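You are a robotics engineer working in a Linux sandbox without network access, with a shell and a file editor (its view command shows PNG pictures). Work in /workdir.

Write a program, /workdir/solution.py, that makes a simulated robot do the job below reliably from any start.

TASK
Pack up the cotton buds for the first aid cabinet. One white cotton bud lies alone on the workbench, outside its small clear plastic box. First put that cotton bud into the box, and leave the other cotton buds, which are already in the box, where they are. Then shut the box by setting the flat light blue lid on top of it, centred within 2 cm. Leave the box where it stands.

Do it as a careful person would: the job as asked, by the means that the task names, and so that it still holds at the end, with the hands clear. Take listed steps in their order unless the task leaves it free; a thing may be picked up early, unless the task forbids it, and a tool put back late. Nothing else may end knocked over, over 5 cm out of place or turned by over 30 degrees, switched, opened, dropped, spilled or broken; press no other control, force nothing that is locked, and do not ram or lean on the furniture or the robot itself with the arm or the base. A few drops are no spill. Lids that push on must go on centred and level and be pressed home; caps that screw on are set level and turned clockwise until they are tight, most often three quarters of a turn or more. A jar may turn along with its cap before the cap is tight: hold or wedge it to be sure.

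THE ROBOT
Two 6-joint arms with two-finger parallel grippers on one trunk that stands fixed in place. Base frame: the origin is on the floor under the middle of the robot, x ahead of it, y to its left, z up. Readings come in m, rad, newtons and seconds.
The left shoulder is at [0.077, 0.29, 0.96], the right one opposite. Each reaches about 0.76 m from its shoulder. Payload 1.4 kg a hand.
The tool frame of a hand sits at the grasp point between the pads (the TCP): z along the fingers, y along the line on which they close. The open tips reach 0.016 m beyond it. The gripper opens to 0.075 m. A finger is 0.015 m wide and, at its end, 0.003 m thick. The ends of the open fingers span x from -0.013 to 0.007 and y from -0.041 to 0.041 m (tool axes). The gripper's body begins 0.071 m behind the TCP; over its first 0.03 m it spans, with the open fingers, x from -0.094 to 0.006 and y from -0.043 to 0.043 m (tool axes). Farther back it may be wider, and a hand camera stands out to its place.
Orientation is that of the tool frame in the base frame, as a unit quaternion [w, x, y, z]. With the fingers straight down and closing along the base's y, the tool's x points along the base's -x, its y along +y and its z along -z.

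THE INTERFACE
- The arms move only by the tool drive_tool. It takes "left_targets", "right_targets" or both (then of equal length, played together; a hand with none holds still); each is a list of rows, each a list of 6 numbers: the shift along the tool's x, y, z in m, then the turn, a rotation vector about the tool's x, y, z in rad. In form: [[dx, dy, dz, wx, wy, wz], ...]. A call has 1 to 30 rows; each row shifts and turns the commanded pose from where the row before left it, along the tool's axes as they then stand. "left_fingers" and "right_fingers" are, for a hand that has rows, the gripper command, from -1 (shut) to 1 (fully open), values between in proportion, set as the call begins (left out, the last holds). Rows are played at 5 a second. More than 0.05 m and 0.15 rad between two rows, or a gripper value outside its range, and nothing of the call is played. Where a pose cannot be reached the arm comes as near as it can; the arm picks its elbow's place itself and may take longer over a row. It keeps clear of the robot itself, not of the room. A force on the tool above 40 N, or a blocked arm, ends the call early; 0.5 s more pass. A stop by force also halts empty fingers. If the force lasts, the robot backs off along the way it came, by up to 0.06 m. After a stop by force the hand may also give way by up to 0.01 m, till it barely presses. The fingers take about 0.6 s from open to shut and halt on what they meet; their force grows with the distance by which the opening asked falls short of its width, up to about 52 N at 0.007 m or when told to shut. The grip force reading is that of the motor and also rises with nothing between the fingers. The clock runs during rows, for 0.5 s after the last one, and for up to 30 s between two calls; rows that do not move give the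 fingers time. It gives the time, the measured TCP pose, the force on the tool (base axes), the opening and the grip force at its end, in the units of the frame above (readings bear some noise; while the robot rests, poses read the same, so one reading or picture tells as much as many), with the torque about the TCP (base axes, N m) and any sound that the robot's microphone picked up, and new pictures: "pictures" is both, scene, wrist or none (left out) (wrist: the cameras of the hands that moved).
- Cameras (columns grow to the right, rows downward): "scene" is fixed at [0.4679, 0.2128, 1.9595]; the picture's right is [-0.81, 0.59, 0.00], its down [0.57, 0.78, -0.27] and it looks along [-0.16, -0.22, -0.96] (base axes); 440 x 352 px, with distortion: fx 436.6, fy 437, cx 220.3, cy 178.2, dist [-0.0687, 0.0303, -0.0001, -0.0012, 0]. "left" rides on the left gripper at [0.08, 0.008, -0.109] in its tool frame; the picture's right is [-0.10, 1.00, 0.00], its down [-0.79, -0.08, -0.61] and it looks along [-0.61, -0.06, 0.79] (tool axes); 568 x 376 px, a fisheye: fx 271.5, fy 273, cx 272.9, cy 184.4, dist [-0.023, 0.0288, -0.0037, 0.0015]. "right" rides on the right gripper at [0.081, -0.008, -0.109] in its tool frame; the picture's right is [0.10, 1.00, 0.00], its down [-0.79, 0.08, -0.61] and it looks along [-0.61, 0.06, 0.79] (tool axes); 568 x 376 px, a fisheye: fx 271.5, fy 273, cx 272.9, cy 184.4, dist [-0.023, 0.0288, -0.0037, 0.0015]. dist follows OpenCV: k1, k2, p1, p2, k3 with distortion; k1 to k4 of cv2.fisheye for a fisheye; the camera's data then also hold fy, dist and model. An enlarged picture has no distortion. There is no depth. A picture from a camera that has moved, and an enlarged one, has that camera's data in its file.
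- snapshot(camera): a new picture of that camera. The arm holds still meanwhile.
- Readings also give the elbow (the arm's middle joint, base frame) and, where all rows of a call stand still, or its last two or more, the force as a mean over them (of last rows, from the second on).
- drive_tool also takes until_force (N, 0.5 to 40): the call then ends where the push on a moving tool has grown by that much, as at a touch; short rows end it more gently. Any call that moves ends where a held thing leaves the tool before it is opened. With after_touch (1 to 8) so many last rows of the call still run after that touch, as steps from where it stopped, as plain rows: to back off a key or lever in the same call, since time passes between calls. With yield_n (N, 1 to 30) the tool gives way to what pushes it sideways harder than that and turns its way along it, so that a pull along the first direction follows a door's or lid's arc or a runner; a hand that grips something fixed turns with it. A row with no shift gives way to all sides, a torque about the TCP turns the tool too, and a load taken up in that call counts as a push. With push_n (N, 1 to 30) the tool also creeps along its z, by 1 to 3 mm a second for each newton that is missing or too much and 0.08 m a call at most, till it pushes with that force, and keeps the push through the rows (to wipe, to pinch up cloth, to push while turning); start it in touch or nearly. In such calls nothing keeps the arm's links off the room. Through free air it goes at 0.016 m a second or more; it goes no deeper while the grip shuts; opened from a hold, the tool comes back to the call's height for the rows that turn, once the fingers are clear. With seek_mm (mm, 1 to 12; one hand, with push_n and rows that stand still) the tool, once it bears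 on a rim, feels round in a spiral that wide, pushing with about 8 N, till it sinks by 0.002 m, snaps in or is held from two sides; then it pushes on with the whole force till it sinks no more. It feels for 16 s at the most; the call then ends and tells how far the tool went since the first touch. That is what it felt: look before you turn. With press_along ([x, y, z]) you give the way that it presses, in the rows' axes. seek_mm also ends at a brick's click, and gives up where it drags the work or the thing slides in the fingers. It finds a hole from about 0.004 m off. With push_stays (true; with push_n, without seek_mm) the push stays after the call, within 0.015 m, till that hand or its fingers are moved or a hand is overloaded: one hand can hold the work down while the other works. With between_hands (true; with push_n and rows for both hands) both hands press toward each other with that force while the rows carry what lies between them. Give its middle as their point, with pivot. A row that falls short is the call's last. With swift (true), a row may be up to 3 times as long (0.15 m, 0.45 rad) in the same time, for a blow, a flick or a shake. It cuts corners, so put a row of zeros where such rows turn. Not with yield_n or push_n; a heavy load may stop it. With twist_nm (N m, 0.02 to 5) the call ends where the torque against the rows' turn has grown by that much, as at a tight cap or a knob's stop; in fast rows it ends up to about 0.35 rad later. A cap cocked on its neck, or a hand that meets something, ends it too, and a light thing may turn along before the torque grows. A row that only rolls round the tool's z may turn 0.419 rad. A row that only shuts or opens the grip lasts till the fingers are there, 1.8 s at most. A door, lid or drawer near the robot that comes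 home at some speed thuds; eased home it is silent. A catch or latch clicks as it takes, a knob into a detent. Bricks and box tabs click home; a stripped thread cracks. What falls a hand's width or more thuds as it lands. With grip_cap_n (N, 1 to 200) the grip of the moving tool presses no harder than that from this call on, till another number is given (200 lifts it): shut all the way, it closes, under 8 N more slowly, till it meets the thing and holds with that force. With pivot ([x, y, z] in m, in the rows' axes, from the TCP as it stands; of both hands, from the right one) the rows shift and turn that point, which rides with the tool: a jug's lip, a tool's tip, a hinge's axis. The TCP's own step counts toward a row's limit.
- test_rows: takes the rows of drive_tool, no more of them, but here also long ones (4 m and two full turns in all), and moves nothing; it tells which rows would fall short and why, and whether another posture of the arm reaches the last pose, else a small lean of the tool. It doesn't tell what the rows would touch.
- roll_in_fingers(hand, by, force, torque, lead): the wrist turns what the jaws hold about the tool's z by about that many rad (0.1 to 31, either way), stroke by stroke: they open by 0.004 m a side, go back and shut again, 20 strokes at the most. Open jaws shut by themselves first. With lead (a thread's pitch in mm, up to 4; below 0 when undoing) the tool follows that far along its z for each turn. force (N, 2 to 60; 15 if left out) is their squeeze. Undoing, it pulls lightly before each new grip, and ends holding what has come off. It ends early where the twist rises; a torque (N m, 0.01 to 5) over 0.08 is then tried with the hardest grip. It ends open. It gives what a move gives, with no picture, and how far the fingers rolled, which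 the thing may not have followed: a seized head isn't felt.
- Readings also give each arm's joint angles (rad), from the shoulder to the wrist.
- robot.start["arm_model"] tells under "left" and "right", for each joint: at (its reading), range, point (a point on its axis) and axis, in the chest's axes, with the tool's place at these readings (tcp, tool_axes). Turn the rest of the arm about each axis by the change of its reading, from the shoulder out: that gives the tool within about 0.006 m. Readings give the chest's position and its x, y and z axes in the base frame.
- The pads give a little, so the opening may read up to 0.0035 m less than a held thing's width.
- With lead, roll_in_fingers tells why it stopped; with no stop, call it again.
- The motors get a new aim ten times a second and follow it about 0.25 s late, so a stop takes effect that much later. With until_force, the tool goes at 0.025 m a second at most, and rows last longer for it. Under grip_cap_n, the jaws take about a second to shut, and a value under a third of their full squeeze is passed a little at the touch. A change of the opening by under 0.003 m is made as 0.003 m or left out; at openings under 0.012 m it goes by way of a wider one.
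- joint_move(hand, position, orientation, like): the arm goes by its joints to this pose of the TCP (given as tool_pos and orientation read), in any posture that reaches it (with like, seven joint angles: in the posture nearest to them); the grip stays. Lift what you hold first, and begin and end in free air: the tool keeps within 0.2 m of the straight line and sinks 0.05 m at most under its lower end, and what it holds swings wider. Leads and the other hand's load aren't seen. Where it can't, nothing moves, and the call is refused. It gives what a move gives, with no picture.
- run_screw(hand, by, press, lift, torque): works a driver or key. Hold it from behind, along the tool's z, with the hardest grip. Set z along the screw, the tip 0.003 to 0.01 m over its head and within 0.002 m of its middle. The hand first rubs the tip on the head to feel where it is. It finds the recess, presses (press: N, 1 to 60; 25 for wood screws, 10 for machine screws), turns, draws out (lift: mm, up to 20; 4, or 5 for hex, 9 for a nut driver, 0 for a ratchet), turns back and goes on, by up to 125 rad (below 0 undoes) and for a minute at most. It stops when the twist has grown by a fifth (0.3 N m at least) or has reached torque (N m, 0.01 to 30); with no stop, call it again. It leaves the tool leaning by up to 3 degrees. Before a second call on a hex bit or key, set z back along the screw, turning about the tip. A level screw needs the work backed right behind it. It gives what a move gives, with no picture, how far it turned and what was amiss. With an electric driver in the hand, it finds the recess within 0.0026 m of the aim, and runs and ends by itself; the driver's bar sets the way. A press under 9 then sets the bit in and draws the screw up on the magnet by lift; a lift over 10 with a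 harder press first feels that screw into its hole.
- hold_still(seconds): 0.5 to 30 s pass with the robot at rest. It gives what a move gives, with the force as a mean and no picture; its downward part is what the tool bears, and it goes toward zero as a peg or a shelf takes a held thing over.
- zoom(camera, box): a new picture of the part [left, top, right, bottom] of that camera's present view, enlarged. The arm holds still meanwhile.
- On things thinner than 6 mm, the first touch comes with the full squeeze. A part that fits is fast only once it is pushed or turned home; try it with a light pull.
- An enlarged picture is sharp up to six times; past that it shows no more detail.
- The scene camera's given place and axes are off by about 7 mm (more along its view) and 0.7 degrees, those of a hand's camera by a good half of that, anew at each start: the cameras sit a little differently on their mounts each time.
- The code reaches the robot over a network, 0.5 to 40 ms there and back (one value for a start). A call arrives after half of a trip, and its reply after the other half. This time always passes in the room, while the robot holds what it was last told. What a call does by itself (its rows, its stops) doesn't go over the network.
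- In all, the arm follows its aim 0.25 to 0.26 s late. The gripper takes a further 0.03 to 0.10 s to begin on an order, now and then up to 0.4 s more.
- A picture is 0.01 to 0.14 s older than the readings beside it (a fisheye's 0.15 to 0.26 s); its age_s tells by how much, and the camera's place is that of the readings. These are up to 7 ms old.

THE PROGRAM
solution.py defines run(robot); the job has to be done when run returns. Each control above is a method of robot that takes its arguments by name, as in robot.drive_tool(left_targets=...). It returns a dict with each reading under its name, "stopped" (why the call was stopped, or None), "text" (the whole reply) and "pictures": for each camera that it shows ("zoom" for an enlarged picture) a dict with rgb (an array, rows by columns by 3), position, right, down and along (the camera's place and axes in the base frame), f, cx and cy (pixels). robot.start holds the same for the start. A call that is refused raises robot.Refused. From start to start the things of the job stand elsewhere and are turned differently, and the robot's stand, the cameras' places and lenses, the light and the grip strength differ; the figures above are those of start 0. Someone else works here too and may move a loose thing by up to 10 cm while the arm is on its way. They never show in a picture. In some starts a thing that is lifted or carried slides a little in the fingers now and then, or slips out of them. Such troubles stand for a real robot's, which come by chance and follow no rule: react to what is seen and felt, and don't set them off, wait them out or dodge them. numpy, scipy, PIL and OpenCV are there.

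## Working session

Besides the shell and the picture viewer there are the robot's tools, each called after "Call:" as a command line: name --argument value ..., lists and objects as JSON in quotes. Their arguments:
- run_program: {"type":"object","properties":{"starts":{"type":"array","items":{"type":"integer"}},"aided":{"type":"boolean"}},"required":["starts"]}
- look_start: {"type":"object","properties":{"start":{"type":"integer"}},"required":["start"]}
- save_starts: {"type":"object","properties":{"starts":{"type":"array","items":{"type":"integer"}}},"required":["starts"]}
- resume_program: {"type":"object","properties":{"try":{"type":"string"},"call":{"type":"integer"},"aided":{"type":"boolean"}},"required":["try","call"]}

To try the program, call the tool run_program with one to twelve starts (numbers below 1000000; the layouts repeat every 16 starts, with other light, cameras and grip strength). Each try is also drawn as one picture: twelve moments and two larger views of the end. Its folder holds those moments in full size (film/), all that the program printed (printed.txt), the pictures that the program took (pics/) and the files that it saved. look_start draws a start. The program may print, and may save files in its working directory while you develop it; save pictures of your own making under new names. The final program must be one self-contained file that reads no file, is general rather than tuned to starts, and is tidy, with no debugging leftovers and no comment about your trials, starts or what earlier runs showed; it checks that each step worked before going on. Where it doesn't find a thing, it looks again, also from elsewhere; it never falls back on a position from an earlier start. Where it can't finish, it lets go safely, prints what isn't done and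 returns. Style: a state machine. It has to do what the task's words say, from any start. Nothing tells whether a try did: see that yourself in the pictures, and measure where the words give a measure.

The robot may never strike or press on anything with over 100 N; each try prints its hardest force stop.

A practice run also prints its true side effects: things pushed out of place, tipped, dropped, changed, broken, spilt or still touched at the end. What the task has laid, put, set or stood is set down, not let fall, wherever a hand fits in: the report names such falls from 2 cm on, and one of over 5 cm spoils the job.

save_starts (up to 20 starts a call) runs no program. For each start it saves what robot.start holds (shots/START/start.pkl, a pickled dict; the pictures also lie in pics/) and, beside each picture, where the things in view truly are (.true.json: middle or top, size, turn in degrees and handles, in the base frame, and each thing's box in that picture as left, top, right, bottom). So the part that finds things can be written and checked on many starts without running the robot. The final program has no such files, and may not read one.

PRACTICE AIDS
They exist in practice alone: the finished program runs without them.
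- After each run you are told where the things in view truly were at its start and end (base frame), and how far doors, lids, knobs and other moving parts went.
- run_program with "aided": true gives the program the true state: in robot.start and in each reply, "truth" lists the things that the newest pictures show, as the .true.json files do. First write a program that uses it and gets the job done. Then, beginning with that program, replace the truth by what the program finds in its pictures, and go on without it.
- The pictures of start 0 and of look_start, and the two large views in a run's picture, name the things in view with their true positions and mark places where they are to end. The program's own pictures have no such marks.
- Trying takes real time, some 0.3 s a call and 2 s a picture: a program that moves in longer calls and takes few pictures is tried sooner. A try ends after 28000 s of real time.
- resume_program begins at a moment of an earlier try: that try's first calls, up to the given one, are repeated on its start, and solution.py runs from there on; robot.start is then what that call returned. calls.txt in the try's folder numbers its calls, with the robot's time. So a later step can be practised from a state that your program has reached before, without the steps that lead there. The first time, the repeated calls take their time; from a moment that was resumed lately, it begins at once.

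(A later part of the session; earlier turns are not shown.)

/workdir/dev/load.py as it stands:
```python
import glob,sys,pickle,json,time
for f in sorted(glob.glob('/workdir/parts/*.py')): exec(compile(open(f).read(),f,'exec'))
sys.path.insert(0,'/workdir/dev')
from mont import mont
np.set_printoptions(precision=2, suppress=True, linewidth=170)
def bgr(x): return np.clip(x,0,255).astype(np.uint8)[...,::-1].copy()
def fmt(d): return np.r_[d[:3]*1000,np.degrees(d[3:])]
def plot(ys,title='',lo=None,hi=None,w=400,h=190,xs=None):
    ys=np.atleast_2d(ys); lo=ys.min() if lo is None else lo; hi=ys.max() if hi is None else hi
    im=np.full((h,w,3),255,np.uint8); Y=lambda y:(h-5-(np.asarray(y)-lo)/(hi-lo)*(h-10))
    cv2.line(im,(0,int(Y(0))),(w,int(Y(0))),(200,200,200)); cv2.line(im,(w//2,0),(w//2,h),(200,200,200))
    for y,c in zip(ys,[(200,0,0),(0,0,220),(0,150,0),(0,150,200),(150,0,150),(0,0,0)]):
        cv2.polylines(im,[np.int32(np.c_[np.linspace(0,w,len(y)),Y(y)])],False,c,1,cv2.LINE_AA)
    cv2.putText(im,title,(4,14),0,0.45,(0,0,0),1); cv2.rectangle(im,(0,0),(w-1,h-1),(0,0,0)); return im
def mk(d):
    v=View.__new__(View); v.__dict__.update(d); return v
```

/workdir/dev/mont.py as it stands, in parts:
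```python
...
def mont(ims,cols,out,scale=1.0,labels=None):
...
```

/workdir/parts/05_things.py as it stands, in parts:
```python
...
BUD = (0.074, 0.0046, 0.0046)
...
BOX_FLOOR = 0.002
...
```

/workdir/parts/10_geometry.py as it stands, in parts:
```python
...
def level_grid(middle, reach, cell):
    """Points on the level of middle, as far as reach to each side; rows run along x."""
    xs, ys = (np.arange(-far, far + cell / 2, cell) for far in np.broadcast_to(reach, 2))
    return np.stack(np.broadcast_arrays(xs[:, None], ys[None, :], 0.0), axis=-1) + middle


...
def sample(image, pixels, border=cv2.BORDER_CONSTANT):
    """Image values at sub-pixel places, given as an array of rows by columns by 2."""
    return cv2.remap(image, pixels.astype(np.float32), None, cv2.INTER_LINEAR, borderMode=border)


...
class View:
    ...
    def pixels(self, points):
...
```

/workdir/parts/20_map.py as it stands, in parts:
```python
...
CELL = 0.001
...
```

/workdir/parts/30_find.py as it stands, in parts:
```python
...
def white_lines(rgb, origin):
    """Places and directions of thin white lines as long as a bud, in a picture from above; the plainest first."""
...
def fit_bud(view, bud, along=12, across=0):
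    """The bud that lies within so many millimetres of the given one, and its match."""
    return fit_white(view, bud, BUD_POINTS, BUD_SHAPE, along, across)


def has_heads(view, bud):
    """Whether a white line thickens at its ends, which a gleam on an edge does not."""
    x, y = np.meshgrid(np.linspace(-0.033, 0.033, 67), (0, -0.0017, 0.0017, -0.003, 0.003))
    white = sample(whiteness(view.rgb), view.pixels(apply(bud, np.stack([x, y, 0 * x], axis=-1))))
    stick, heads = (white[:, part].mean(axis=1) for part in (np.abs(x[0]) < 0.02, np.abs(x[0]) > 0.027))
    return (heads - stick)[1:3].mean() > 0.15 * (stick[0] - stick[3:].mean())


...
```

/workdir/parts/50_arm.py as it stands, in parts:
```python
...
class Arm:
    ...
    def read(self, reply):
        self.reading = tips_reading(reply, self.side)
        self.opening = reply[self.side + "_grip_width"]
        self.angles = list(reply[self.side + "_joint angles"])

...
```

```bash
cd /workdir; sed -n '/^\[85 /,/^\[128 /p' runs/017_start15/out.txt | cut -c1-220; python - <<'EOF'
import pickle
L=pickle.load(open('runs/017_start15/log.pkl','rb'));n=-1
for name,k,d in L:
    if name!='note': n+=1
    if 88<=n<=127 and name in('snapshot','zoom'):
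        print(n,name,k)
        if name=='snapshot' and k['camera']=='scene':
            t=d['truth'];t=t if isinstance(t,list) else t['things']
            print([(x['centre'],x['yaw']) for x in t if x['name']=='cotton bud'])
EOF
```

```text
[85 97s]   look 0.78 off [ -8.19  -3.2  -23.75   1.67   2.6    2.5 ] d [ 0.23  0.04 -0.13  0.18  0.07 -0.09] z 6.9 w 0.0014
[85 97s]   white 0.96 960 [-0.46 -0.17 -0.44]
[85 97s]   REL bud me [-3.28  1.23  7.91] true [-3.  0.  8.] bias [-0.28  1.23 -0.09] tilt 0 box [0.43, -0.12, 0.791] -90.0 0
[86 100s] == survey
[87 102s]   way [0. 0. 0. 0. 0. 0.]
[91 107s]   lid [447.17  -7.34 770.39  -0.     0.     0.05] d [ 4.17 -1.34 -7.86 -0.    0.    0.05] [1. 1. 1. 1.]
[100 107s]   rim [-0.08 -5.19  1.38] [ 412.29 -135.51   90.4 ]
[100 107s] == look_around
[103 113s]   look 0.78 off [-12.99 -20.79  -7.95  -1.22   0.1    0.12] d [-12.99 -20.79  -7.95  -1.22   0.1    0.12] z 133.7 w 0.0749
[104 113s]   rim [-2.   -0.22  1.38] [ 408.04 -135.31   90.48]
[107 118s]   look 0.78 off [-11.9  -20.4  -10.09  -1.26  -0.27   0.05] d [ 1.09  0.39 -2.14 -0.05 -0.37 -0.07] z 139.2 w 0.0749
[108 118s]   rim [-0.41  2.03  0.34] [ 411.3  -135.09   90.06]
[113 126s]   look 0.72 off [-12.15  -7.37 -18.12  -0.31   2.01   2.33] d [-3.96 -4.17  5.63 -1.98 -0.58 -0.17] z 146.0 w 0.0749
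[116 129s]   look 0.69 off [-10.85  -7.   -20.38   0.02   2.16   2.71] d [ 1.3   0.37 -2.27  0.33  0.15  0.38] z 141.6 w 0.0749
[119 133s]   look 0.63 off [-12.06 -13.14 -18.9   -1.4    1.57   2.3 ] d [-1.21 -6.14  1.49 -1.41 -0.59 -0.41] z 137.0 w 0.0749
[122 137s]   look 0.62 off [-12.71 -10.87 -19.69  -0.99   1.87   2.62] d [-0.64  2.28 -0.79  0.41  0.3   0.31] z 142.6 w 0.0749
[127 144s]   look 0.80 off [-14.   -20.85  -9.81  -0.93   0.2    0.26] d [-2.1  -0.45  0.28  0.33  0.47  0.21] z 142.7 w 0.0749
[127 144s]   h 0.7638490973093798 lid [447.17  -7.34 770.39  -0.     0.     0.05] box [ 412.29 -135.51  763.85    0.      0.     90.4 ] row 21.4 boxed [-5.5, 6.2, 15.9, -17.1, -26.7, 11.0, -21.8] loose [array([ 444.48, -
[127 144s] == decide
[127 144s] == pick_bud
[127 144s]   grip left yaw -88 -> -90 lean 35 slide 0 cpu 0.2
[129 148s]   way [0. 0. 0. 0. 0. 0.]
[132 153s]   look 0.76 off [ -8.43  -3.79 -22.77   0.94   3.02   2.44] d [ 4.27  7.08 -3.08  1.92  1.15 -0.18] z 84.2 w 0.0749
[132 153s]   white 0.82 2535 [ 3.38 -1.58 -0.36]
[135 157s]   look 0.80 off [ -8.71  -3.08 -23.98   1.29   2.89   2.37] d [-0.27  0.71 -1.21  0.35 -0.13 -0.07] z 27.7 w 0.0166
[135 157s]   white 0.76 2535 [-0.88  0.05  0.3 ]
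[136 159s]   glide [ -1.24  -0.17 -14.36  -0.11   0.46   0.37] err [-0.02  0.12 -1.34 -0.09  0.16  0.03]
[137 161s]   glide [  0.02  -0.12 -13.66   0.09  -0.16  -0.03] err [ 2.71 -1.97  8.31 -0.74 -0.67  0.21]
[139 162s]   look 0.76 off [ -9.    -3.6  -23.8    1.32   2.86   2.29] d [-0.3  -0.52  0.18  0.03 -0.03 -0.08] z 7.0 w 0.0158
[140 163s]   glide [ -2.43   2.6  -10.7    0.79   0.77  -0.15] err [ 2.39 -3.01 10.9  -0.8  -0.66 -0.05]
[142 164s]   look 0.76 off [ -8.88  -3.66 -23.73   1.29   2.88   2.37] d [ 0.13 -0.06  0.07 -0.03  0.02  0.08] z 7.1 w 0.0158
[143 166s]   glide [ -2.62   2.97 -12.76   0.82   0.64  -0.03] err [ 3.25 -3.5  12.57 -0.92 -0.75 -0.02]
[145 167s]   look 0.76 off [ -8.89  -3.91 -23.43   1.17   2.79   2.37] d [-0.01 -0.25  0.3  -0.12 -0.09 -0.  ] z 7.1 w 0.0158
[145 167s]   white 0.88 960 [ 0.33  0.86 -0.36]
[147 172s]   glide [ 0.    0.   32.61  0.    0.    0.  ] err [-0.82  1.47 -3.93  0.24  0.42 -0.05]
[149 173s]   look 0.77 off [ -9.27  -4.14 -24.34   1.15   2.87   2.28] d [-0.38 -0.22 -0.91 -0.02  0.08 -0.09] z 34.9 w 0.0004
[149 173s]   white 0.52 960 [ 9.95  2.05 -1.91]
[149 173s] TROUBLE the cotton bud is not in the fingers as it should be
[149 173s] == recover
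[150 175s]   way [0. 0. 0. 0. 0. 0.]
[153 177s]   look 0.77 off [ -9.13  -3.64 -24.26   1.22   2.82   2.23] d [ 0.13  0.49  0.09  0.06 -0.04 -0.05] z 34.5 w 0.0004
[154 179s]   glide [  0.94  -1.62 -12.46  -0.21  -0.43   0.  ] err [ 0.3   1.57 -2.85  0.39  0.31  0.12]
[155 180s]   glide [-0.3  -1.57 -9.15 -0.39 -0.31 -0.12] err [ 2.78 -0.02  4.7  -0.27 -0.36  0.25]
[156 182s] == survey
[157 185s]   way [0. 0. 0. 0. 0. 0.]
[161 189s]   lid [447.14  -7.32 770.47  -0.     0.     0.04] d [ 4.14 -0.32 -7.78 -0.    0.    0.04] [1. 1. 1. 1.]
[170 189s]   rim [-0.2  -0.    0.69] [ 421.2  -139.15   92.64]
[170 189s] == look_around
[173 196s]   look 0.79 off [-12.6  -20.3   -9.43  -1.14  -0.1    0.16] d [ 1.4   0.55  0.38 -0.2  -0.3  -0.1 ] z 141.9 w 0.0749
[174 196s]   rim [-0.8   0.2   0.34] [ 421.44 -138.74   92.27]
[177 199s]   look 0.79 off [-12.04 -19.83 -10.54  -1.28  -0.31  -0.02] d [ 0.56  0.47 -1.1  -0.15 -0.21 -0.18] z 140.3 w 0.0749
[178 199s]   rim [0.2  0.2  1.03] [ 421.25 -137.94   92.53]
[183 207s]   look 0.74 off [-12.38  -7.58 -18.47  -0.34   1.98   2.29] d [-3.25 -3.93  5.79 -1.56 -0.85  0.06] z 144.4 w 0.0749
[186 210s]   look 0.69 off [-11.06  -7.06 -20.27   0.07   2.     2.71] d [ 1.32  0.52 -1.8   0.41  0.03  0.42] z 142.0 w 0.0749
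[189 214s]   look 0.62 off [-11.96 -14.01 -18.84  -1.25   1.48   2.36] d [-0.89 -6.95  1.43 -1.32 -0.53 -0.35] z 140.1 w 0.0749
[192 218s]   look 0.61 off [-12.18 -10.77 -19.48  -0.9    1.98   2.65] d [-0.22  3.24 -0.64  0.35  0.5   0.29] z 141.4 w 0.0749
[197 225s]   look 0.79 off [-14.42 -20.97  -9.56  -1.01   0.22   0.24] d [-2.39 -1.14  0.97  0.27  0.53  0.25] z 142.1 w 0.0749
[197 225s]   h 0.7638490973093798 lid [447.14  -7.32 770.47  -0.     0.     0.04] box [ 421.2  -139.15  763.85    0.      0.     92.64] row 45.5 boxed [1.4, -22.7, 12.9, 22.7, 17.8, -8.0, -17.4] loose []
[197 225s] == decide
[197 225s] TROUBLE the lone cotton bud is not to be seen
[197 225s] == recover
[197 225s] == survey
[201 229s]   lid [447.12  -7.31 770.54  -0.     0.     0.02] d [ 4.12 -0.31 -7.71 -0.    0.    0.02] [1. 1. 1. 1.]
[210 229s]   rim [-0.2  -0.    0.69] [ 421.21 -139.17   92.62]
[210 229s] == look_around
[213 235s]   look 0.79 off [-12.86 -19.88  -9.59  -1.22  -0.12   0.05] d [ 1.56  1.09 -0.02 -0.21 -0.33 -0.18] z 140.4 w 0.0749
[214 235s]   rim [-0.8   0.2   0.34] [ 421.38 -138.59   92.18]
[217 238s]   look 0.79 off [-11.93 -19.94  -9.93  -1.34  -0.26  -0.08] d [ 0.93 -0.07 -0.35 -0.12 -0.14 -0.14] z 140.6 w 0.0749
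[218 238s]   rim [-0.2   0.2   0.34] [ 421.37 -137.92   92.26]
[223 246s]   look 0.72 off [-12.15  -7.76 -17.61  -0.36   1.97   2.37] d [ 0.03  3.01  1.88  0.54 -0.01 -0.28] z 142.8 w 0.0749
[226 250s]   look 0.70 off [-11.14  -6.84 -20.42   0.06   1.95   2.7 ] d [ 1.01  0.92 -2.82  0.42 -0.01  0.33] z 141.7 w 0.0749
[229 254s]   look 0.62 off [-11.96 -14.06 -18.47  -1.24   1.65   2.25] d [-0.82 -7.22  1.95 -1.31 -0.3  -0.44] z 140.0 w 0.0749
[232 257s]   look 0.61 off [-12.34 -10.79 -19.93  -0.87   1.81   2.69] d [-0.38  3.27 -1.46  0.37  0.15  0.43] z 139.9 w 0.0749
[237 264s]   look 0.79 off [-13.85 -22.68  -9.75  -0.69   0.32   0.44] d [-1.93 -2.73  0.18  0.65  0.58  0.52] z 141.3 w 0.0749
[237 264s]   h 0.7638490973093798 lid [447.12  -7.31 770.54  -0.     0.     0.02] box [ 421.21 -139.17  763.85    0.      0.     92.62] row 45.5 boxed [1.4, -22.8, 12.9, 22.7, 17.8, -8.0, -17.4] loose []
[237 264s] == decide
[237 264s] TROUBLE the lone cotton bud is not to be seen
[237 264s] == recover
[237 264s] == survey
[241 269s]   lid [447.15  -7.33 770.46  -0.     0.     0.04] d [ 4.15 -0.33 -7.79 -0.    0.    0.04] [1. 1. 1. 1.]
[250 269s]   rim [-0.2  -0.    0.34] [ 421.2  -139.15   92.31]
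[250 269s] == look_around
[253 275s]   look 0.78 off [-13.05 -20.03  -9.47  -1.21  -0.16   0.1 ] d [ 0.8   2.65  0.28 -0.51 -0.48 -0.35] z 140.0 w 0.0749
[254 275s]   rim [-0.8   0.2   0.34] [ 421.46 -138.64   92.25]
[257 278s]   look 0.79 off [-11.82 -20.57  -9.77  -1.29  -0.17  -0.02] d [ 1.24 -0.54 -0.31 -0.08 -0.02 -0.11] z 140.3 w 0.0749
[258 278s]   rim [0.2  0.   1.03] [ 421.66 -138.23   92.55]
[263 286s]   look 0.72 off [-12.13  -7.55 -18.01  -0.32   2.     2.44] d [ 0.21  3.23  1.92  0.55  0.19 -0.24] z 141.4 w 0.0749
[266 289s]   look 0.69 off [-11.07  -6.67 -20.35   0.02   2.02   2.75] d [ 1.06  0.88 -2.34  0.34  0.03  0.31] z 140.7 w 0.0749
[269 293s]   look 0.63 off [-12.25 -13.92 -18.52  -1.24   1.54   2.32] d [-1.18 -7.25  1.82 -1.26 -0.48 -0.43] z 138.4 w 0.0749
[272 297s]   look 0.60 off [-12.25 -11.44 -19.47  -0.89   1.89   2.67] d [-0.    2.48 -0.94  0.35  0.35  0.35] z 140.6 w 0.0749
[277 304s]   look 0.78 off [-14.68 -21.48  -9.19  -0.96   0.27   0.28] d [-2.86 -0.91  0.58  0.32  0.44  0.3 ] z 141.8 w 0.0749
[277 304s]   h 0.7638490973093798 lid [447.15  -7.33 770.46  -0.     0.     0.04] box [ 421.2  -139.15  763.85    0.      0.     92.31] row 45.5 boxed [1.4, -22.7, 12.9, 22.7, 17.8, -8.0, -17.5] loose []
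[277 304s] == decide
[277 304s] TROUBLE the lone cotton bud is not to be seen
[277 304s] == recover
[277 304s] == survey
[281 308s]   lid [446.82  -7.28 771.07  -0.     0.     0.02] d [ 3.51 -1.61 -7.18 -0.    0.   -2.03] [1. 1. 1. 1.]
[290 308s]   rim [-0.2  -0.    0.34] [ 421.2  -139.13   92.31]
[290 308s] == look_around
[293 314s]   look 0.79 off [-12.76 -20.77  -9.95  -0.99  -0.17   0.25] d [ 1.92  0.71 -0.76 -0.03 -0.44 -0.04] z 138.5 w 0.0749
[294 314s]   rim [-0.8   0.19  0.69] [ 421.55 -138.79   92.49]
[297 318s]   look 0.78 off [-12.03 -20.24  -9.89  -1.28  -0.23   0.01] d [ 0.73  0.53  0.06 -0.28 -0.06 -0.24] z 138.7 w 0.0749
[298 318s]   rim [0.2  0.2  0.69] [ 421.3  -137.91   92.23]
[303 326s]   look 0.72 off [-12.51  -7.91 -18.11  -0.29   1.8    2.41] d [-0.26  3.53  1.35  0.6  -0.09 -0.26] z 141.6 w 0.0749
[306 329s]   look 0.69 off [-11.23  -6.66 -20.39   0.14   2.01   2.76] d [ 1.28  1.25 -2.27  0.43  0.21  0.35] z 142.7 w 0.0749
[309 333s]   look 0.62 off [-12.57 -13.51 -18.61  -1.27   1.53   2.3 ] d [-1.34 -6.85  1.78 -1.41 -0.47 -0.46] z 141.6 w 0.0749
[312 337s]   look 0.63 off [-12.34 -11.41 -19.41  -0.86   1.95   2.58] d [ 0.23  2.1  -0.8   0.41  0.41  0.28] z 140.1 w 0.0749
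[317 344s]   look 0.78 off [-14.2  -21.12 -10.22  -0.87   0.13   0.32] d [-2.17 -0.88 -0.33  0.41  0.37  0.32] z 137.9 w 0.0749
[317 344s]   h 0.7638490973093798 lid [446.82  -7.28 771.07  -0.     0.     0.02] box [ 421.2  -139.13  763.85    0.      0.     92.31] row 45.5 boxed [1.4, -22.7, 12.9, 22.7, 17.8, -8.0, -17.4] loose []
[317 344s] == decide
[317 344s] TROUBLE the lone cotton bud is not to be seen
[317 344s] == recover
[317 344s] == survey
[321 348s]   lid [447.14  -7.32 770.48  -0.     0.     0.05] d [ 4.14 -0.32 -7.77 -0.    0.    0.05] [1. 1. 1. 1.]
[330 348s]   rim [-0.2  -0.    0.69] [ 421.21 -139.2    92.64]
[330 348s] == look_around
[333 354s]   look 0.79 off [-12.78 -20.59  -9.75  -1.02  -0.18   0.2 ] d [ 1.42  0.54  0.47 -0.15 -0.32 -0.13] z 140.0 w 0.0749
[334 354s]   rim [-1.    0.19  0.34] [ 421.46 -138.71   92.25]
[337 358s]   look 0.78 off [-12.1  -19.68  -9.67  -1.32  -0.22   0.01] d [ 0.69  0.91  0.08 -0.3  -0.04 -0.19] z 141.2 w 0.0749
[338 358s]   rim [-0.    0.2   0.34] [ 421.33 -137.8    92.27]
[343 366s]   look 0.72 off [-12.15  -7.62 -18.05  -0.41   1.87   2.38] d [ 0.19  3.79  1.36  0.44 -0.07 -0.2 ] z 143.0 w 0.0749
[346 369s]   look 0.68 off [-11.35  -6.91 -20.55   0.1    2.     2.65] d [ 0.8   0.71 -2.5   0.52  0.12  0.27] z 143.9 w 0.0749
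[349 373s]   look 0.62 off [-12.03 -14.88 -18.58  -1.13   1.57   2.29] d [-0.69 -7.97  1.97 -1.23 -0.43 -0.35] z 140.3 w 0.0749
[352 377s]   look 0.63 off [-12.58 -11.18 -19.61  -0.9    1.96   2.61] d [-0.55  3.7  -1.03  0.23  0.39  0.32] z 141.5 w 0.0749
[357 384s]   look 0.79 off [-14.17 -21.08 -10.04  -1.03   0.15   0.26] d [-2.07 -1.4  -0.37  0.29  0.37  0.25] z 138.9 w 0.0749
[357 384s]   h 0.7638490973093798 lid [447.14  -7.32 770.48  -0.     0.     0.05] box [ 421.21 -139.2   763.85    0.      0.     92.64] row 45.5 boxed [1.4, -22.8, 12.9, 22.7, 17.8, -8.0, -17.4] loose []
[357 384s] == decide
[357 384s] TROUBLE the lone cotton bud is not to be seen
[357 384s] == recover
[357 384s] == survey
[361 388s]   lid [447.19  -7.34 770.35  -0.     0.     0.04] d [ 4.19 -0.34 -7.89 -0.    0.    0.04] [1. 1. 1. 1.]
[370 388s]   rim [-0.2  -0.    0.34] [ 421.2 -139.2   92.3]
[370 388s] == look_around
[373 394s]   look 0.79 off [-12.57 -21.02  -9.36  -0.96  -0.1    0.22] d [ 1.6   0.06  0.68  0.06 -0.25 -0.04] z 143.6 w 0.0749
[374 394s]   rim [-1.    0.19  0.69] [ 421.52 -138.9    92.51]
[377 397s]   look 0.79 off [-12.01 -19.68  -9.56  -1.28  -0.17  -0.04] d [ 0.56  1.34 -0.2  -0.32 -0.06 -0.26] z 141.3 w 0.0749
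[378 397s]   rim [-0.2   0.2   0.34] [ 421.36 -137.92   92.24]
[383 405s]   look 0.72 off [-12.4   -7.49 -17.96  -0.41   1.93   2.27] d [ 0.17  3.69  1.65  0.49 -0.03 -0.34] z 141.1 w 0.0749
[386 408s]   look 0.70 off [-10.95  -6.5  -20.69   0.15   2.07   2.7 ] d [ 1.45  0.99 -2.72  0.56  0.14  0.43] z 144.0 w 0.0749
[389 412s]   look 0.63 off [-12.11 -13.68 -18.23  -1.24   1.59   2.34] d [-1.16 -7.17  2.45 -1.39 -0.48 -0.37] z 142.1 w 0.0749
[392 415s]   look 0.62 off [-12.68 -11.18 -19.58  -0.91   1.88   2.59] d [-0.57  2.49 -1.35  0.33  0.29  0.26] z 141.3 w 0.0749
[397 422s]   look 0.78 off [-13.44 -21.98  -9.18  -0.8    0.44   0.47] d [-1.43 -2.3   0.38  0.48  0.61  0.51] z 141.2 w 0.0749
[397 422s]   h 0.7638490973093798 lid [447.19  -7.34 770.35  -0.     0.     0.04] box [ 421.2  -139.2   763.85    0.      0.     92.3 ] row 45.5 boxed [1.4, -22.7, 12.9, 22.7, 17.8, -8.0, -17.5] loose []
[397 422s] == decide
[397 422s] TROUBLE the lone cotton bud is not to be seen
[397 422s] == recover
[397 422s] == survey
[401 426s]   lid [447.19  -7.34 770.38  -0.     0.     0.03] d [ 4.82 -1.03 -7.87 -0.    0.   -1.82] [1. 1. 1. 1.]
[410 426s]   rim [-0.2  -0.    0.34] [ 421.21 -139.18   92.31]
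[410 426s] == look_around
[413 432s]   look 0.79 off [-12.83 -20.9   -9.57  -1.01  -0.12   0.19] d [ 0.61  1.09 -0.39 -0.21 -0.56 -0.28] z 140.1 w 0.0749
[414 432s]   rim [-0.8   0.19  0.69] [ 421.5  -138.89   92.58]
[417 436s]   look 0.78 off [-11.73 -20.16  -9.72  -1.28  -0.2    0.03] d [ 1.1   0.73 -0.15 -0.27 -0.07 -0.17] z 140.1 w 0.0749
[418 436s]   rim [-0.    0.2   0.34] [ 421.37 -138.02   92.27]
[423 444s]   look 0.72 off [-12.32  -7.77 -18.09  -0.38   1.95   2.3 ] d [ 0.36  3.42  1.49  0.52  0.07 -0.29] z 142.1 w 0.0749
[426 447s]   look 0.70 off [-10.9   -6.63 -20.36   0.17   2.09   2.78] d [ 1.42  1.13 -2.26  0.55  0.14  0.47] z 144.6 w 0.0749
[429 451s]   look 0.63 off [-12.17 -13.32 -18.84  -1.4    1.57   2.28] d [-1.26 -6.68  1.52 -1.57 -0.52 -0.5 ] z 140.8 w 0.0749
[432 455s]   look 0.61 off [-12.41 -11.   -19.76  -1.02   1.97   2.58] d [-0.24  2.32 -0.92  0.38  0.4   0.3 ] z 143.0 w 0.0749
[437 462s]   look 0.79 off [-13.96 -21.15  -9.91  -0.87   0.2    0.35] d [-2.23 -0.99 -0.19  0.41  0.39  0.32] z 140.6 w 0.0749
[437 462s]   h 0.7638490973093798 lid [447.19  -7.34 770.38  -0.     0.     0.03] box [ 421.21 -139.18  763.85    0.      0.     92.31] row 45.5 boxed [1.4, -22.7, 12.9, 22.7, 17.8, -8.0, -17.5] loose []
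[437 462s] == decide
[437 462s] TROUBLE the lone cotton bud is not to be seen
[437 462s] == recover
[437 462s] == survey
[441 466s]   lid [447.2   -7.35 770.34  -0.     0.     0.04] d [ 4.2  -0.35 -7.91 -0.    0.    0.04] [1. 1. 1. 1.]
[450 466s]   rim [-0.2  -0.    0.34] [ 421.21 -139.2    92.31]
[450 466s] == look_around
[453 472s]   look 0.78 off [-12.79 -20.7   -9.87  -1.04  -0.15   0.17] d [ 1.18  0.45  0.03 -0.17 -0.35 -0.17] z 140.4 w 0.0749
[454 472s]   rim [-0.8   0.19  0.69] [ 421.53 -138.78   92.52]
[457 475s]   look 0.77 off [-11.77 -20.14  -9.89  -1.28  -0.22  -0.03] d [ 1.01  0.55 -0.02 -0.25 -0.07 -0.2 ] z 141.2 w 0.0749
[458 475s]   rim [0.2  0.2  0.69] [ 421.33 -138.13   92.17]
[463 483s]   look 0.71 off [-12.32  -7.61 -18.06  -0.4    1.93   2.35] d [ 0.09  3.39  1.7   0.62 -0.04 -0.23] z 141.6 w 0.0749
[466 486s]   look 0.70 off [-11.15  -6.78 -20.42   0.08   2.     2.73] d [ 1.17  0.83 -2.36  0.47  0.07  0.38] z 142.3 w 0.0749
[469 490s]   look 0.62 off [-11.97 -13.57 -18.63  -1.22   1.61   2.44] d [-0.82 -6.78  1.8  -1.29 -0.39 -0.29] z 141.0 w 0.0749
[472 494s]   look 0.63 off [-12.51 -11.12 -19.35  -0.8    1.98   2.64] d [-0.54  2.45 -0.72  0.41  0.37  0.19] z 140.0 w 0.0749
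[477 500s]   look 0.79 off [-13.96 -20.57 -11.15  -1.    -0.09   0.31] d [-2.19 -0.43 -1.26  0.28  0.13  0.33] z 137.3 w 0.0749
[477 500s]   h 0.7638490973093798 lid [447.2   -7.35 770.34  -0.     0.     0.04] box [ 421.21 -139.2   763.85    0.      0.     92.31] row 45.5 boxed [1.4, -22.8, 12.9, 22.7, 17.8, -8.0, -17.5] loose []
[477 500s] == decide
[477 500s] TROUBLE the lone cotton bud is not to be seen
[477 500s] == recover
[477 500s] == survey
[481 504s]   lid [447.17  -7.33 770.44  -0.     0.     0.05] d [ 4.17 -0.33 -7.8  -0.    0.    0.05] [1. 1. 1. 1.]
[490 504s]   rim [-0.2  -0.    0.34] [ 421.2  -139.19   92.32]
[490 504s] == look_around
[493 510s]   look 0.79 off [-12.43 -20.2   -9.43  -1.18  -0.08   0.16] d [ 1.53  0.37  1.72 -0.18  0.01 -0.15] z 143.5 w 0.0749
[494 510s]   rim [-0.8   0.2   0.34] [ 421.46 -138.57   92.31]
[497 513s]   look 0.78 off [-11.93 -20.14  -9.99  -1.2   -0.22   0.06] d [ 0.5   0.05 -0.55 -0.02 -0.14 -0.1 ] z 140.6 w 0.0749
[498 513s]   rim [-0.    0.2   0.34] [ 421.33 -137.8    92.31]
[503 522s]   look 0.72 off [-12.24  -7.77 -17.88  -0.47   1.96   2.32] d [ 0.27  3.35  1.47  0.34 -0.02 -0.32] z 141.2 w 0.0749
[506 524s]   look 0.69 off [-11.34  -6.78 -20.36   0.02   1.98   2.66] d [ 0.9   0.99 -2.48  0.49  0.01  0.34] z 140.1 w 0.0749
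[509 528s]   look 0.62 off [-12.27 -13.73 -18.58  -1.21   1.5    2.5 ] d [-0.93 -6.95  1.79 -1.23 -0.48 -0.17] z 138.9 w 0.0749
[512 532s]   look 0.62 off [-12.42 -11.27 -19.12  -0.8    2.01   2.71] d [-0.15  2.46 -0.55  0.4   0.51  0.21] z 141.7 w 0.0749
[517 539s]   look 0.74 off [-14.66 -19.95 -10.34  -1.2   -0.04   0.13] d [-2.73  0.19 -0.35  0.01  0.18  0.08] z 139.0 w 0.0749
[517 539s]   h 0.7638490973093798 lid [447.17  -7.33 770.44  -0.     0.     0.05] box [ 421.2  -139.19  763.85    0.      0.     92.32] row 45.5 boxed [1.4, -22.7, 12.9, 22.7, 17.8, -8.0, -17.5] loose []
[517 539s] == decide
[517 539s] TROUBLE the lone cotton bud is not to be seen
[517 539s] == recover
[517 539s] == survey
[521 543s]   lid [446.86  -7.27 770.93  -0.     0.    -0.  ] d [ 4.55 -1.37 -7.31 -0.    0.   -2.61] [1. 1. 1. 1.]
[530 543s]   rim [-0.2  -0.    0.34] [ 421.21 -139.14   92.31]
[530 543s] == look_around
[533 549s]   look 0.79 off [-12.67 -20.11  -9.8   -1.14  -0.16   0.17] d [ 1.99 -0.16  0.54  0.05 -0.12  0.04] z 137.9 w 0.0749
[534 549s]   rim [-0.8   0.2   0.34] [ 421.44 -138.45   92.21]
[537 552s]   look 0.77 off [-12.09 -19.97  -9.93  -1.26  -0.24   0.01] d [ 0.58  0.14 -0.13 -0.12 -0.09 -0.16] z 139.6 w 0.0749
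[538 552s]   rim [-0.    0.2   0.34] [ 421.34 -137.69   92.28]
[543 560s]   look 0.71 off [-12.13  -7.56 -18.25  -0.45   1.86   2.4 ] d [ 0.29  3.71  0.87  0.35 -0.15 -0.31] z 140.5 w 0.0749
[546 563s]   look 0.70 off [-11.35  -6.95 -20.36  -0.02   1.99   2.68] d [ 0.78  0.62 -2.11  0.43  0.13  0.28] z 141.4 w 0.0749
[549 567s]   look 0.61 off [-12.18 -13.18 -19.19  -1.4    1.41   2.31] d [-0.83 -6.23  1.17 -1.37 -0.58 -0.37] z 139.7 w 0.0749
[552 571s]   look 0.61 off [-12.52 -11.44 -19.31  -0.8    2.01   2.75] d [-0.33  1.74 -0.13  0.59  0.6   0.44] z 143.7 w 0.0749
[557 578s]   look 0.79 off [-14.44 -19.93  -9.91  -1.13   0.1    0.19] d [-2.35  0.04  0.02  0.12  0.34  0.18] z 143.9 w 0.0749
[557 578s]   h 0.7638490973093798 lid [446.86  -7.27 770.93  -0.     0.    -0.  ] box [ 421.21 -139.14  763.85    0.      0.     92.31] row 45.5 boxed [1.4, -22.7, 12.9, 22.7, 17.8, -8.0, -17.5] loose []
[557 578s] == decide
[557 578s] TROUBLE the lone cotton bud is not to be seen
[557 578s] == give_up
[559 582s] == report
90 snapshot {'camera': 'scene'}
[([0.427, -0.119, 0.784], -90.0), ([0.406, -0.12, 0.784], -91.0), ([0.411, -0.122, 0.784], -91.0), ([0.415, -0.118, 0.784], -91.0)]
91 zoom {'camera': 'scene', 'box': [243, 141, 290, 196]}
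92 zoom {'camera': 'scene', 'box': [302, 154, 346, 217]}
93 zoom {'camera': 'scene', 'box': [238, 153, 325, 217]}
94 zoom {'camera': 'scene', 'box': [171, 152, 258, 216]}
95 zoom {'camera': 'scene', 'box': [104, 152, 193, 216]}
96 zoom {'camera': 'scene', 'box': [298, 99, 340, 172]}
97 zoom {'camera': 'scene', 'box': [237, 98, 321, 172]}
98 zoom {'camera': 'scene', 'box': [174, 98, 257, 171]}
99 zoom {'camera': 'scene', 'box': [110, 97, 195, 170]}
100 zoom {'camera': 'scene', 'box': [285, 162, 342, 202]}
103 snapshot {'camera': 'right'}
104 zoom {'camera': 'right', 'box': [212, 50, 353, 153]}
107 snapshot {'camera': 'right'}
108 zoom {'camera': 'right', 'box': [155, 0, 312, 107]}
113 snapshot {'camera': 'left'}
116 snapshot {'camera': 'left'}
119 snapshot {'camera': 'left'}
122 snapshot {'camera': 'left'}
127 snapshot {'camera': 'right'}
```

```bash
cd /workdir; cat dev/mont.py; cat dev/views.py; python dev/sv.py 017_start0 60 130 '  h |look_a|rim'; python dev/sv.py 017_start7 40 100 '  h |look_a|rim'
```

```text
import sys,cv2,numpy as np
def mont(ims,cols,out,scale=1.0,labels=None):
    ims=[cv2.imread(i) if isinstance(i,str) else i for i in ims]
    ims=[cv2.cvtColor(i,cv2.COLOR_GRAY2BGR) if i.ndim==2 else i for i in ims]
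    if scale!=1: ims=[cv2.resize(i,None,fx=scale,fy=scale,interpolation=cv2.INTER_CUBIC if scale>1 else cv2.INTER_AREA) for i in ims]
    h=max(i.shape[0] for i in ims);w=max(i.shape[1] for i in ims)
    rows=(len(ims)+cols-1)//cols
    M=np.zeros((rows*h,cols*w,3),np.uint8)
    for k,i in enumerate(ims):
        y,x=(k//cols)*h,(k%cols)*w
        M[y:y+i.shape[0],x:x+i.shape[1]]=i
        if labels: cv2.putText(M,str(labels[k]),(x+4,y+14),0,0.45,(0,0,255),1)
    cv2.imwrite(out,M)
if __name__=='__main__':
    mont(sys.argv[4:],int(sys.argv[2]),sys.argv[1],float(sys.argv[3]),[s.split('/')[-1][:-4] for s in sys.argv[4:]])
def views(run):
    """(call index, View placed, arm pose) of each look"""
    L=pickle.load(open(run+'/log.pkl','rb'));out=[];n=-1
    for name,k,d in L:
        if name!='note': n+=1
        if name=='snapshot' and k['camera']!='scene': last=(n,d['pictures'][k['camera']])
        if name=='note' and k['tag']=='view':
            v=View(last[1],d[1]);v.pose=d[0];out.append((last[0],v,d[2]))
    return L,out
TRUE  box [427, -119, 791] y-91 t0;  lid [469, -6, 784] y0 t0
[107 107s] rim [-0.6 -0.7 -1.0] [411.3 -126.2 88.4] 
[107 107s] == look_around 
[111 113s] rim [-1. -0.1 -0.6] [411.6 -125.1 88.2] 
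[115 116s] rim [-0.4 -0.4 -0.6] [411.4 -125.0 88.3] 
TRUE  box [378, -120, 791] y-90 t0;  lid [453, -1, 784] y0 t0
[67 61s] rim [-0.0 -1. -1.0] [387.4 -130.9 89.4] 
[67 61s] == look_around 
[71 67s] rim [-0.8 -1. -0.3] [388.3 -130.6 89.4] 
[75 71s] rim [-0.8 -1. -0.3] [388.0 -130.8 89.4] 
[94 96s] h 0.7 lid [463.3 -11.2 797.2 -0. 0. -0.0] box [387.4 -130.9 790.0 0. 0. 89.4] row 46.8 boxed [3.7, -22.4, 15.1, 24.4, -8.3, -17.6] loose [] 
```

```bash
cd /workdir; cat > /tmp/v.py <<'EOF'
exec(open('dev/load.py').read())
ims=[];lab=[]
for run,ns in (('017_start15',(100,104,108,170)),('017_start0',(107,111)),('017_start7',(67,71))):
    L=pickle.load(open('runs/'+run+'/log.pkl','rb'));n=-1
    for name,k,d in L:
        if name!='note': n+=1
        if name=='zoom' and n in ns:
            im=bgr(d['pictures']['zoom']['rgb']);ims.append(cv2.resize(im,(440,int(440*im.shape[0]/im.shape[1]))));lab.append('%s %d'%(run[4:],n))
mont(ims,4,'v1.png',labels=lab)
EOF
python /tmp/v.py
```

```text
(no output)
```

View /workdir/v1.png

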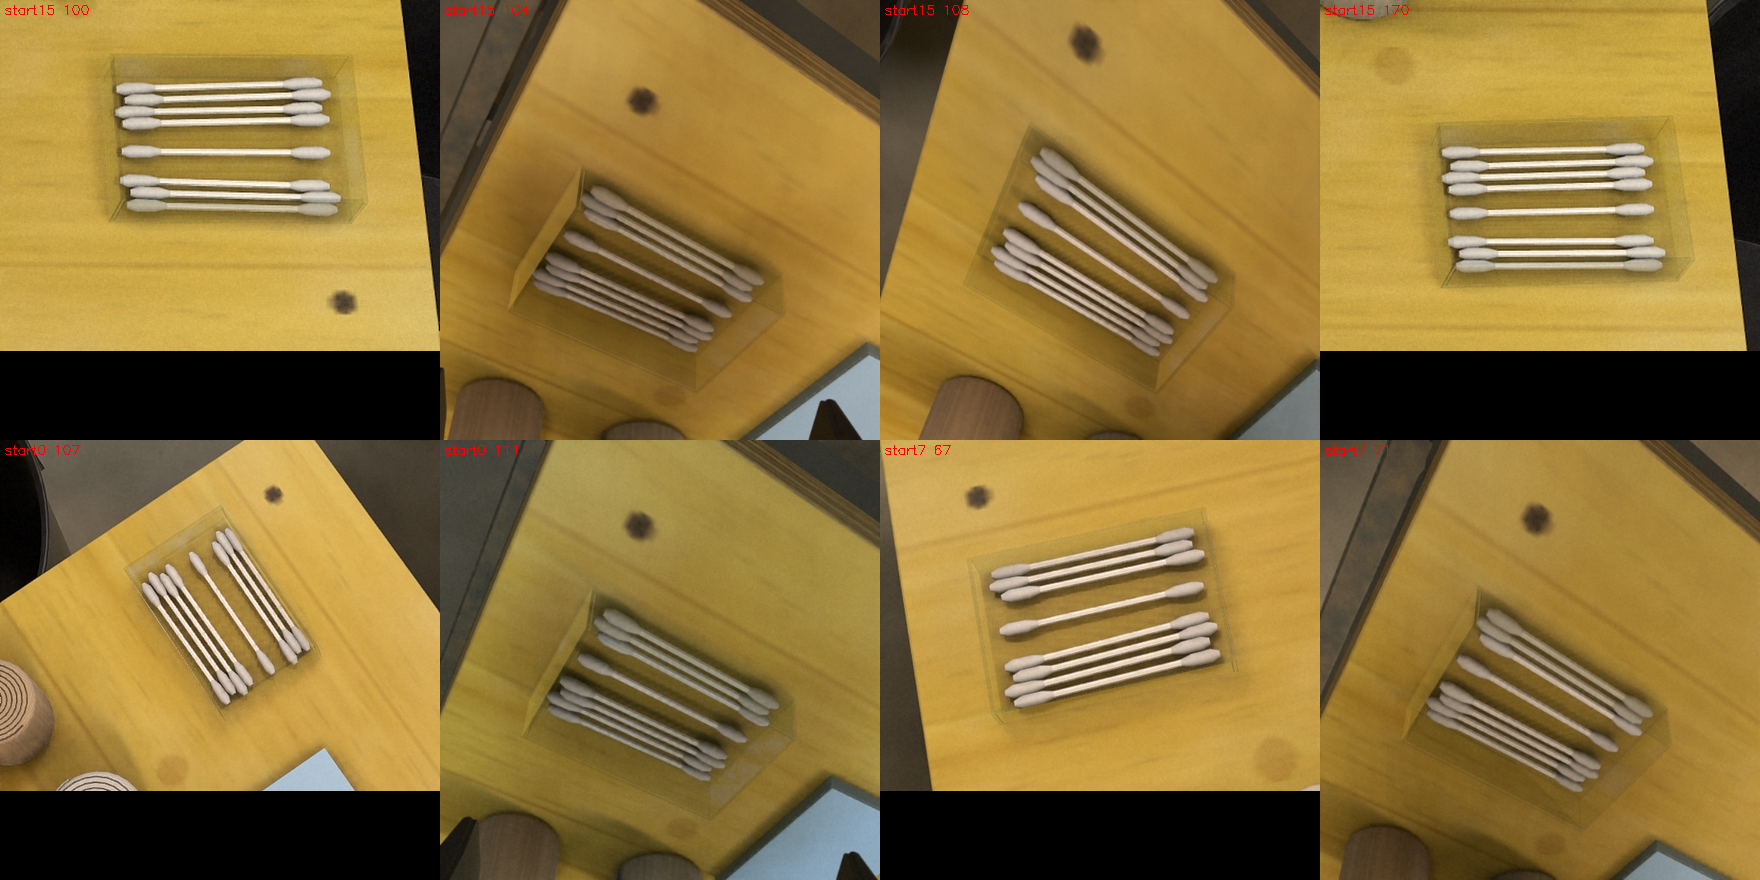

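```bash
cd /workdir; cat > dev/t31.py <<'EOF'
exec(open('dev/load.py').read())
for run,ns in (('017_start15',(100,104,170)),('017_start0',(107,)),('017_start7',(67,))):
    L=pickle.load(open('runs/'+run+'/log.pkl','rb'));n=-1
    for name,k,d in L:
        if name!='note': n+=1
        elif k['tag']=='rim' and n in ns:
            v=mk(d[0]);box=d[1];mid=box[:3,3]+(0,0,BOX_FLOOR+BUD[2]/2)
            pts=level_grid(mid,0.07,CELL);print(run,n,d[2])
            o=[]
            for line in white_lines(sample(v.rgb,v.pixels(pts)),pts[0,0]):
                bud,m=fit_bud(v,line);r=np.linalg.inv(box)@bud
                if m>0.45:o.append((round(r[1,3]*1e3,1),round(r[0,3]*1e3,1),round(np.degrees(np.arctan(r[1,0]/r[0,0])),1),round(m,2),bool(has_heads(v,bud))))
            for x in sorted(o): print('   ',*x)
EOF
python dev/t31.py
```

```text
017_start15 100 (0.004, np.float64(0.01118483269258753))
    -36.6 1.0 3.5 0.85 True
    -32.8 -17.4 3.5 0.52 False
    -31.9 -1.5 3.3 0.76 True
    -26.9 1.7 2.8 0.75 True
    -22.3 -0.4 3.0 0.84 True
    -10.7 0.4 1.2 0.97 True
    1.1 1.4 -0.1 0.85 True
    5.8 -1.8 -0.1 0.74 True
    10.7 -0.4 0.1 0.85 True
017_start15 104 (0.004, np.float64(0.011169438641934697))
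    -36.7 0.4 3.4 0.79 True
    -32.0 -1.8 3.1 0.72 True
    -27.1 1.4 2.8 0.73 True
    -22.4 -0.8 2.8 0.8 True
    -22.4 -0.8 2.8 0.8 True
    -10.7 -0.3 0.9 0.93 True
    1.1 0.9 -0.1 0.82 True
    5.7 -2.4 -0.0 0.68 True
    10.7 -1.2 0.0 0.84 True
017_start15 170 (0.001, 0.001)
    -22.7 0.5 0.0 0.94 True
    -17.5 -2.2 0.2 0.8 True
    -12.8 1.2 0.4 0.71 True
    -8.0 -0.5 0.4 0.87 True
    1.4 0.0 0.0 0.97 True
    12.9 1.6 -0.9 0.88 True
    17.8 -1.7 -1.0 0.78 True
    22.7 0.1 -1.1 0.88 True
017_start0 107 (0.001, 0.001)
    -24.0 -0.4 0.4 0.93 True
    -18.9 -2.8 -0.0 0.79 True
    -14.2 0.5 0.1 0.74 True
    -9.4 -1.5 0.1 0.9 True
    2.9 -0.0 -0.8 0.97 True
    14.5 2.0 -0.9 0.83 True
    19.3 -1.2 -0.8 0.68 True
    23.9 0.1 -1.1 0.84 True
017_start7 67 (0.001, 0.001)
    -23.4 0.3 0.6 0.88 True
    -18.5 -2.1 0.8 0.75 True
    -13.9 1.5 1.0 0.68 True
    -9.3 -0.7 1.0 0.85 True
    2.7 -0.3 -0.6 0.97 True
    14.0 2.5 -0.9 0.83 True
    18.8 -0.8 -0.8 0.68 True
    23.4 0.5 -1.1 0.84 True
```

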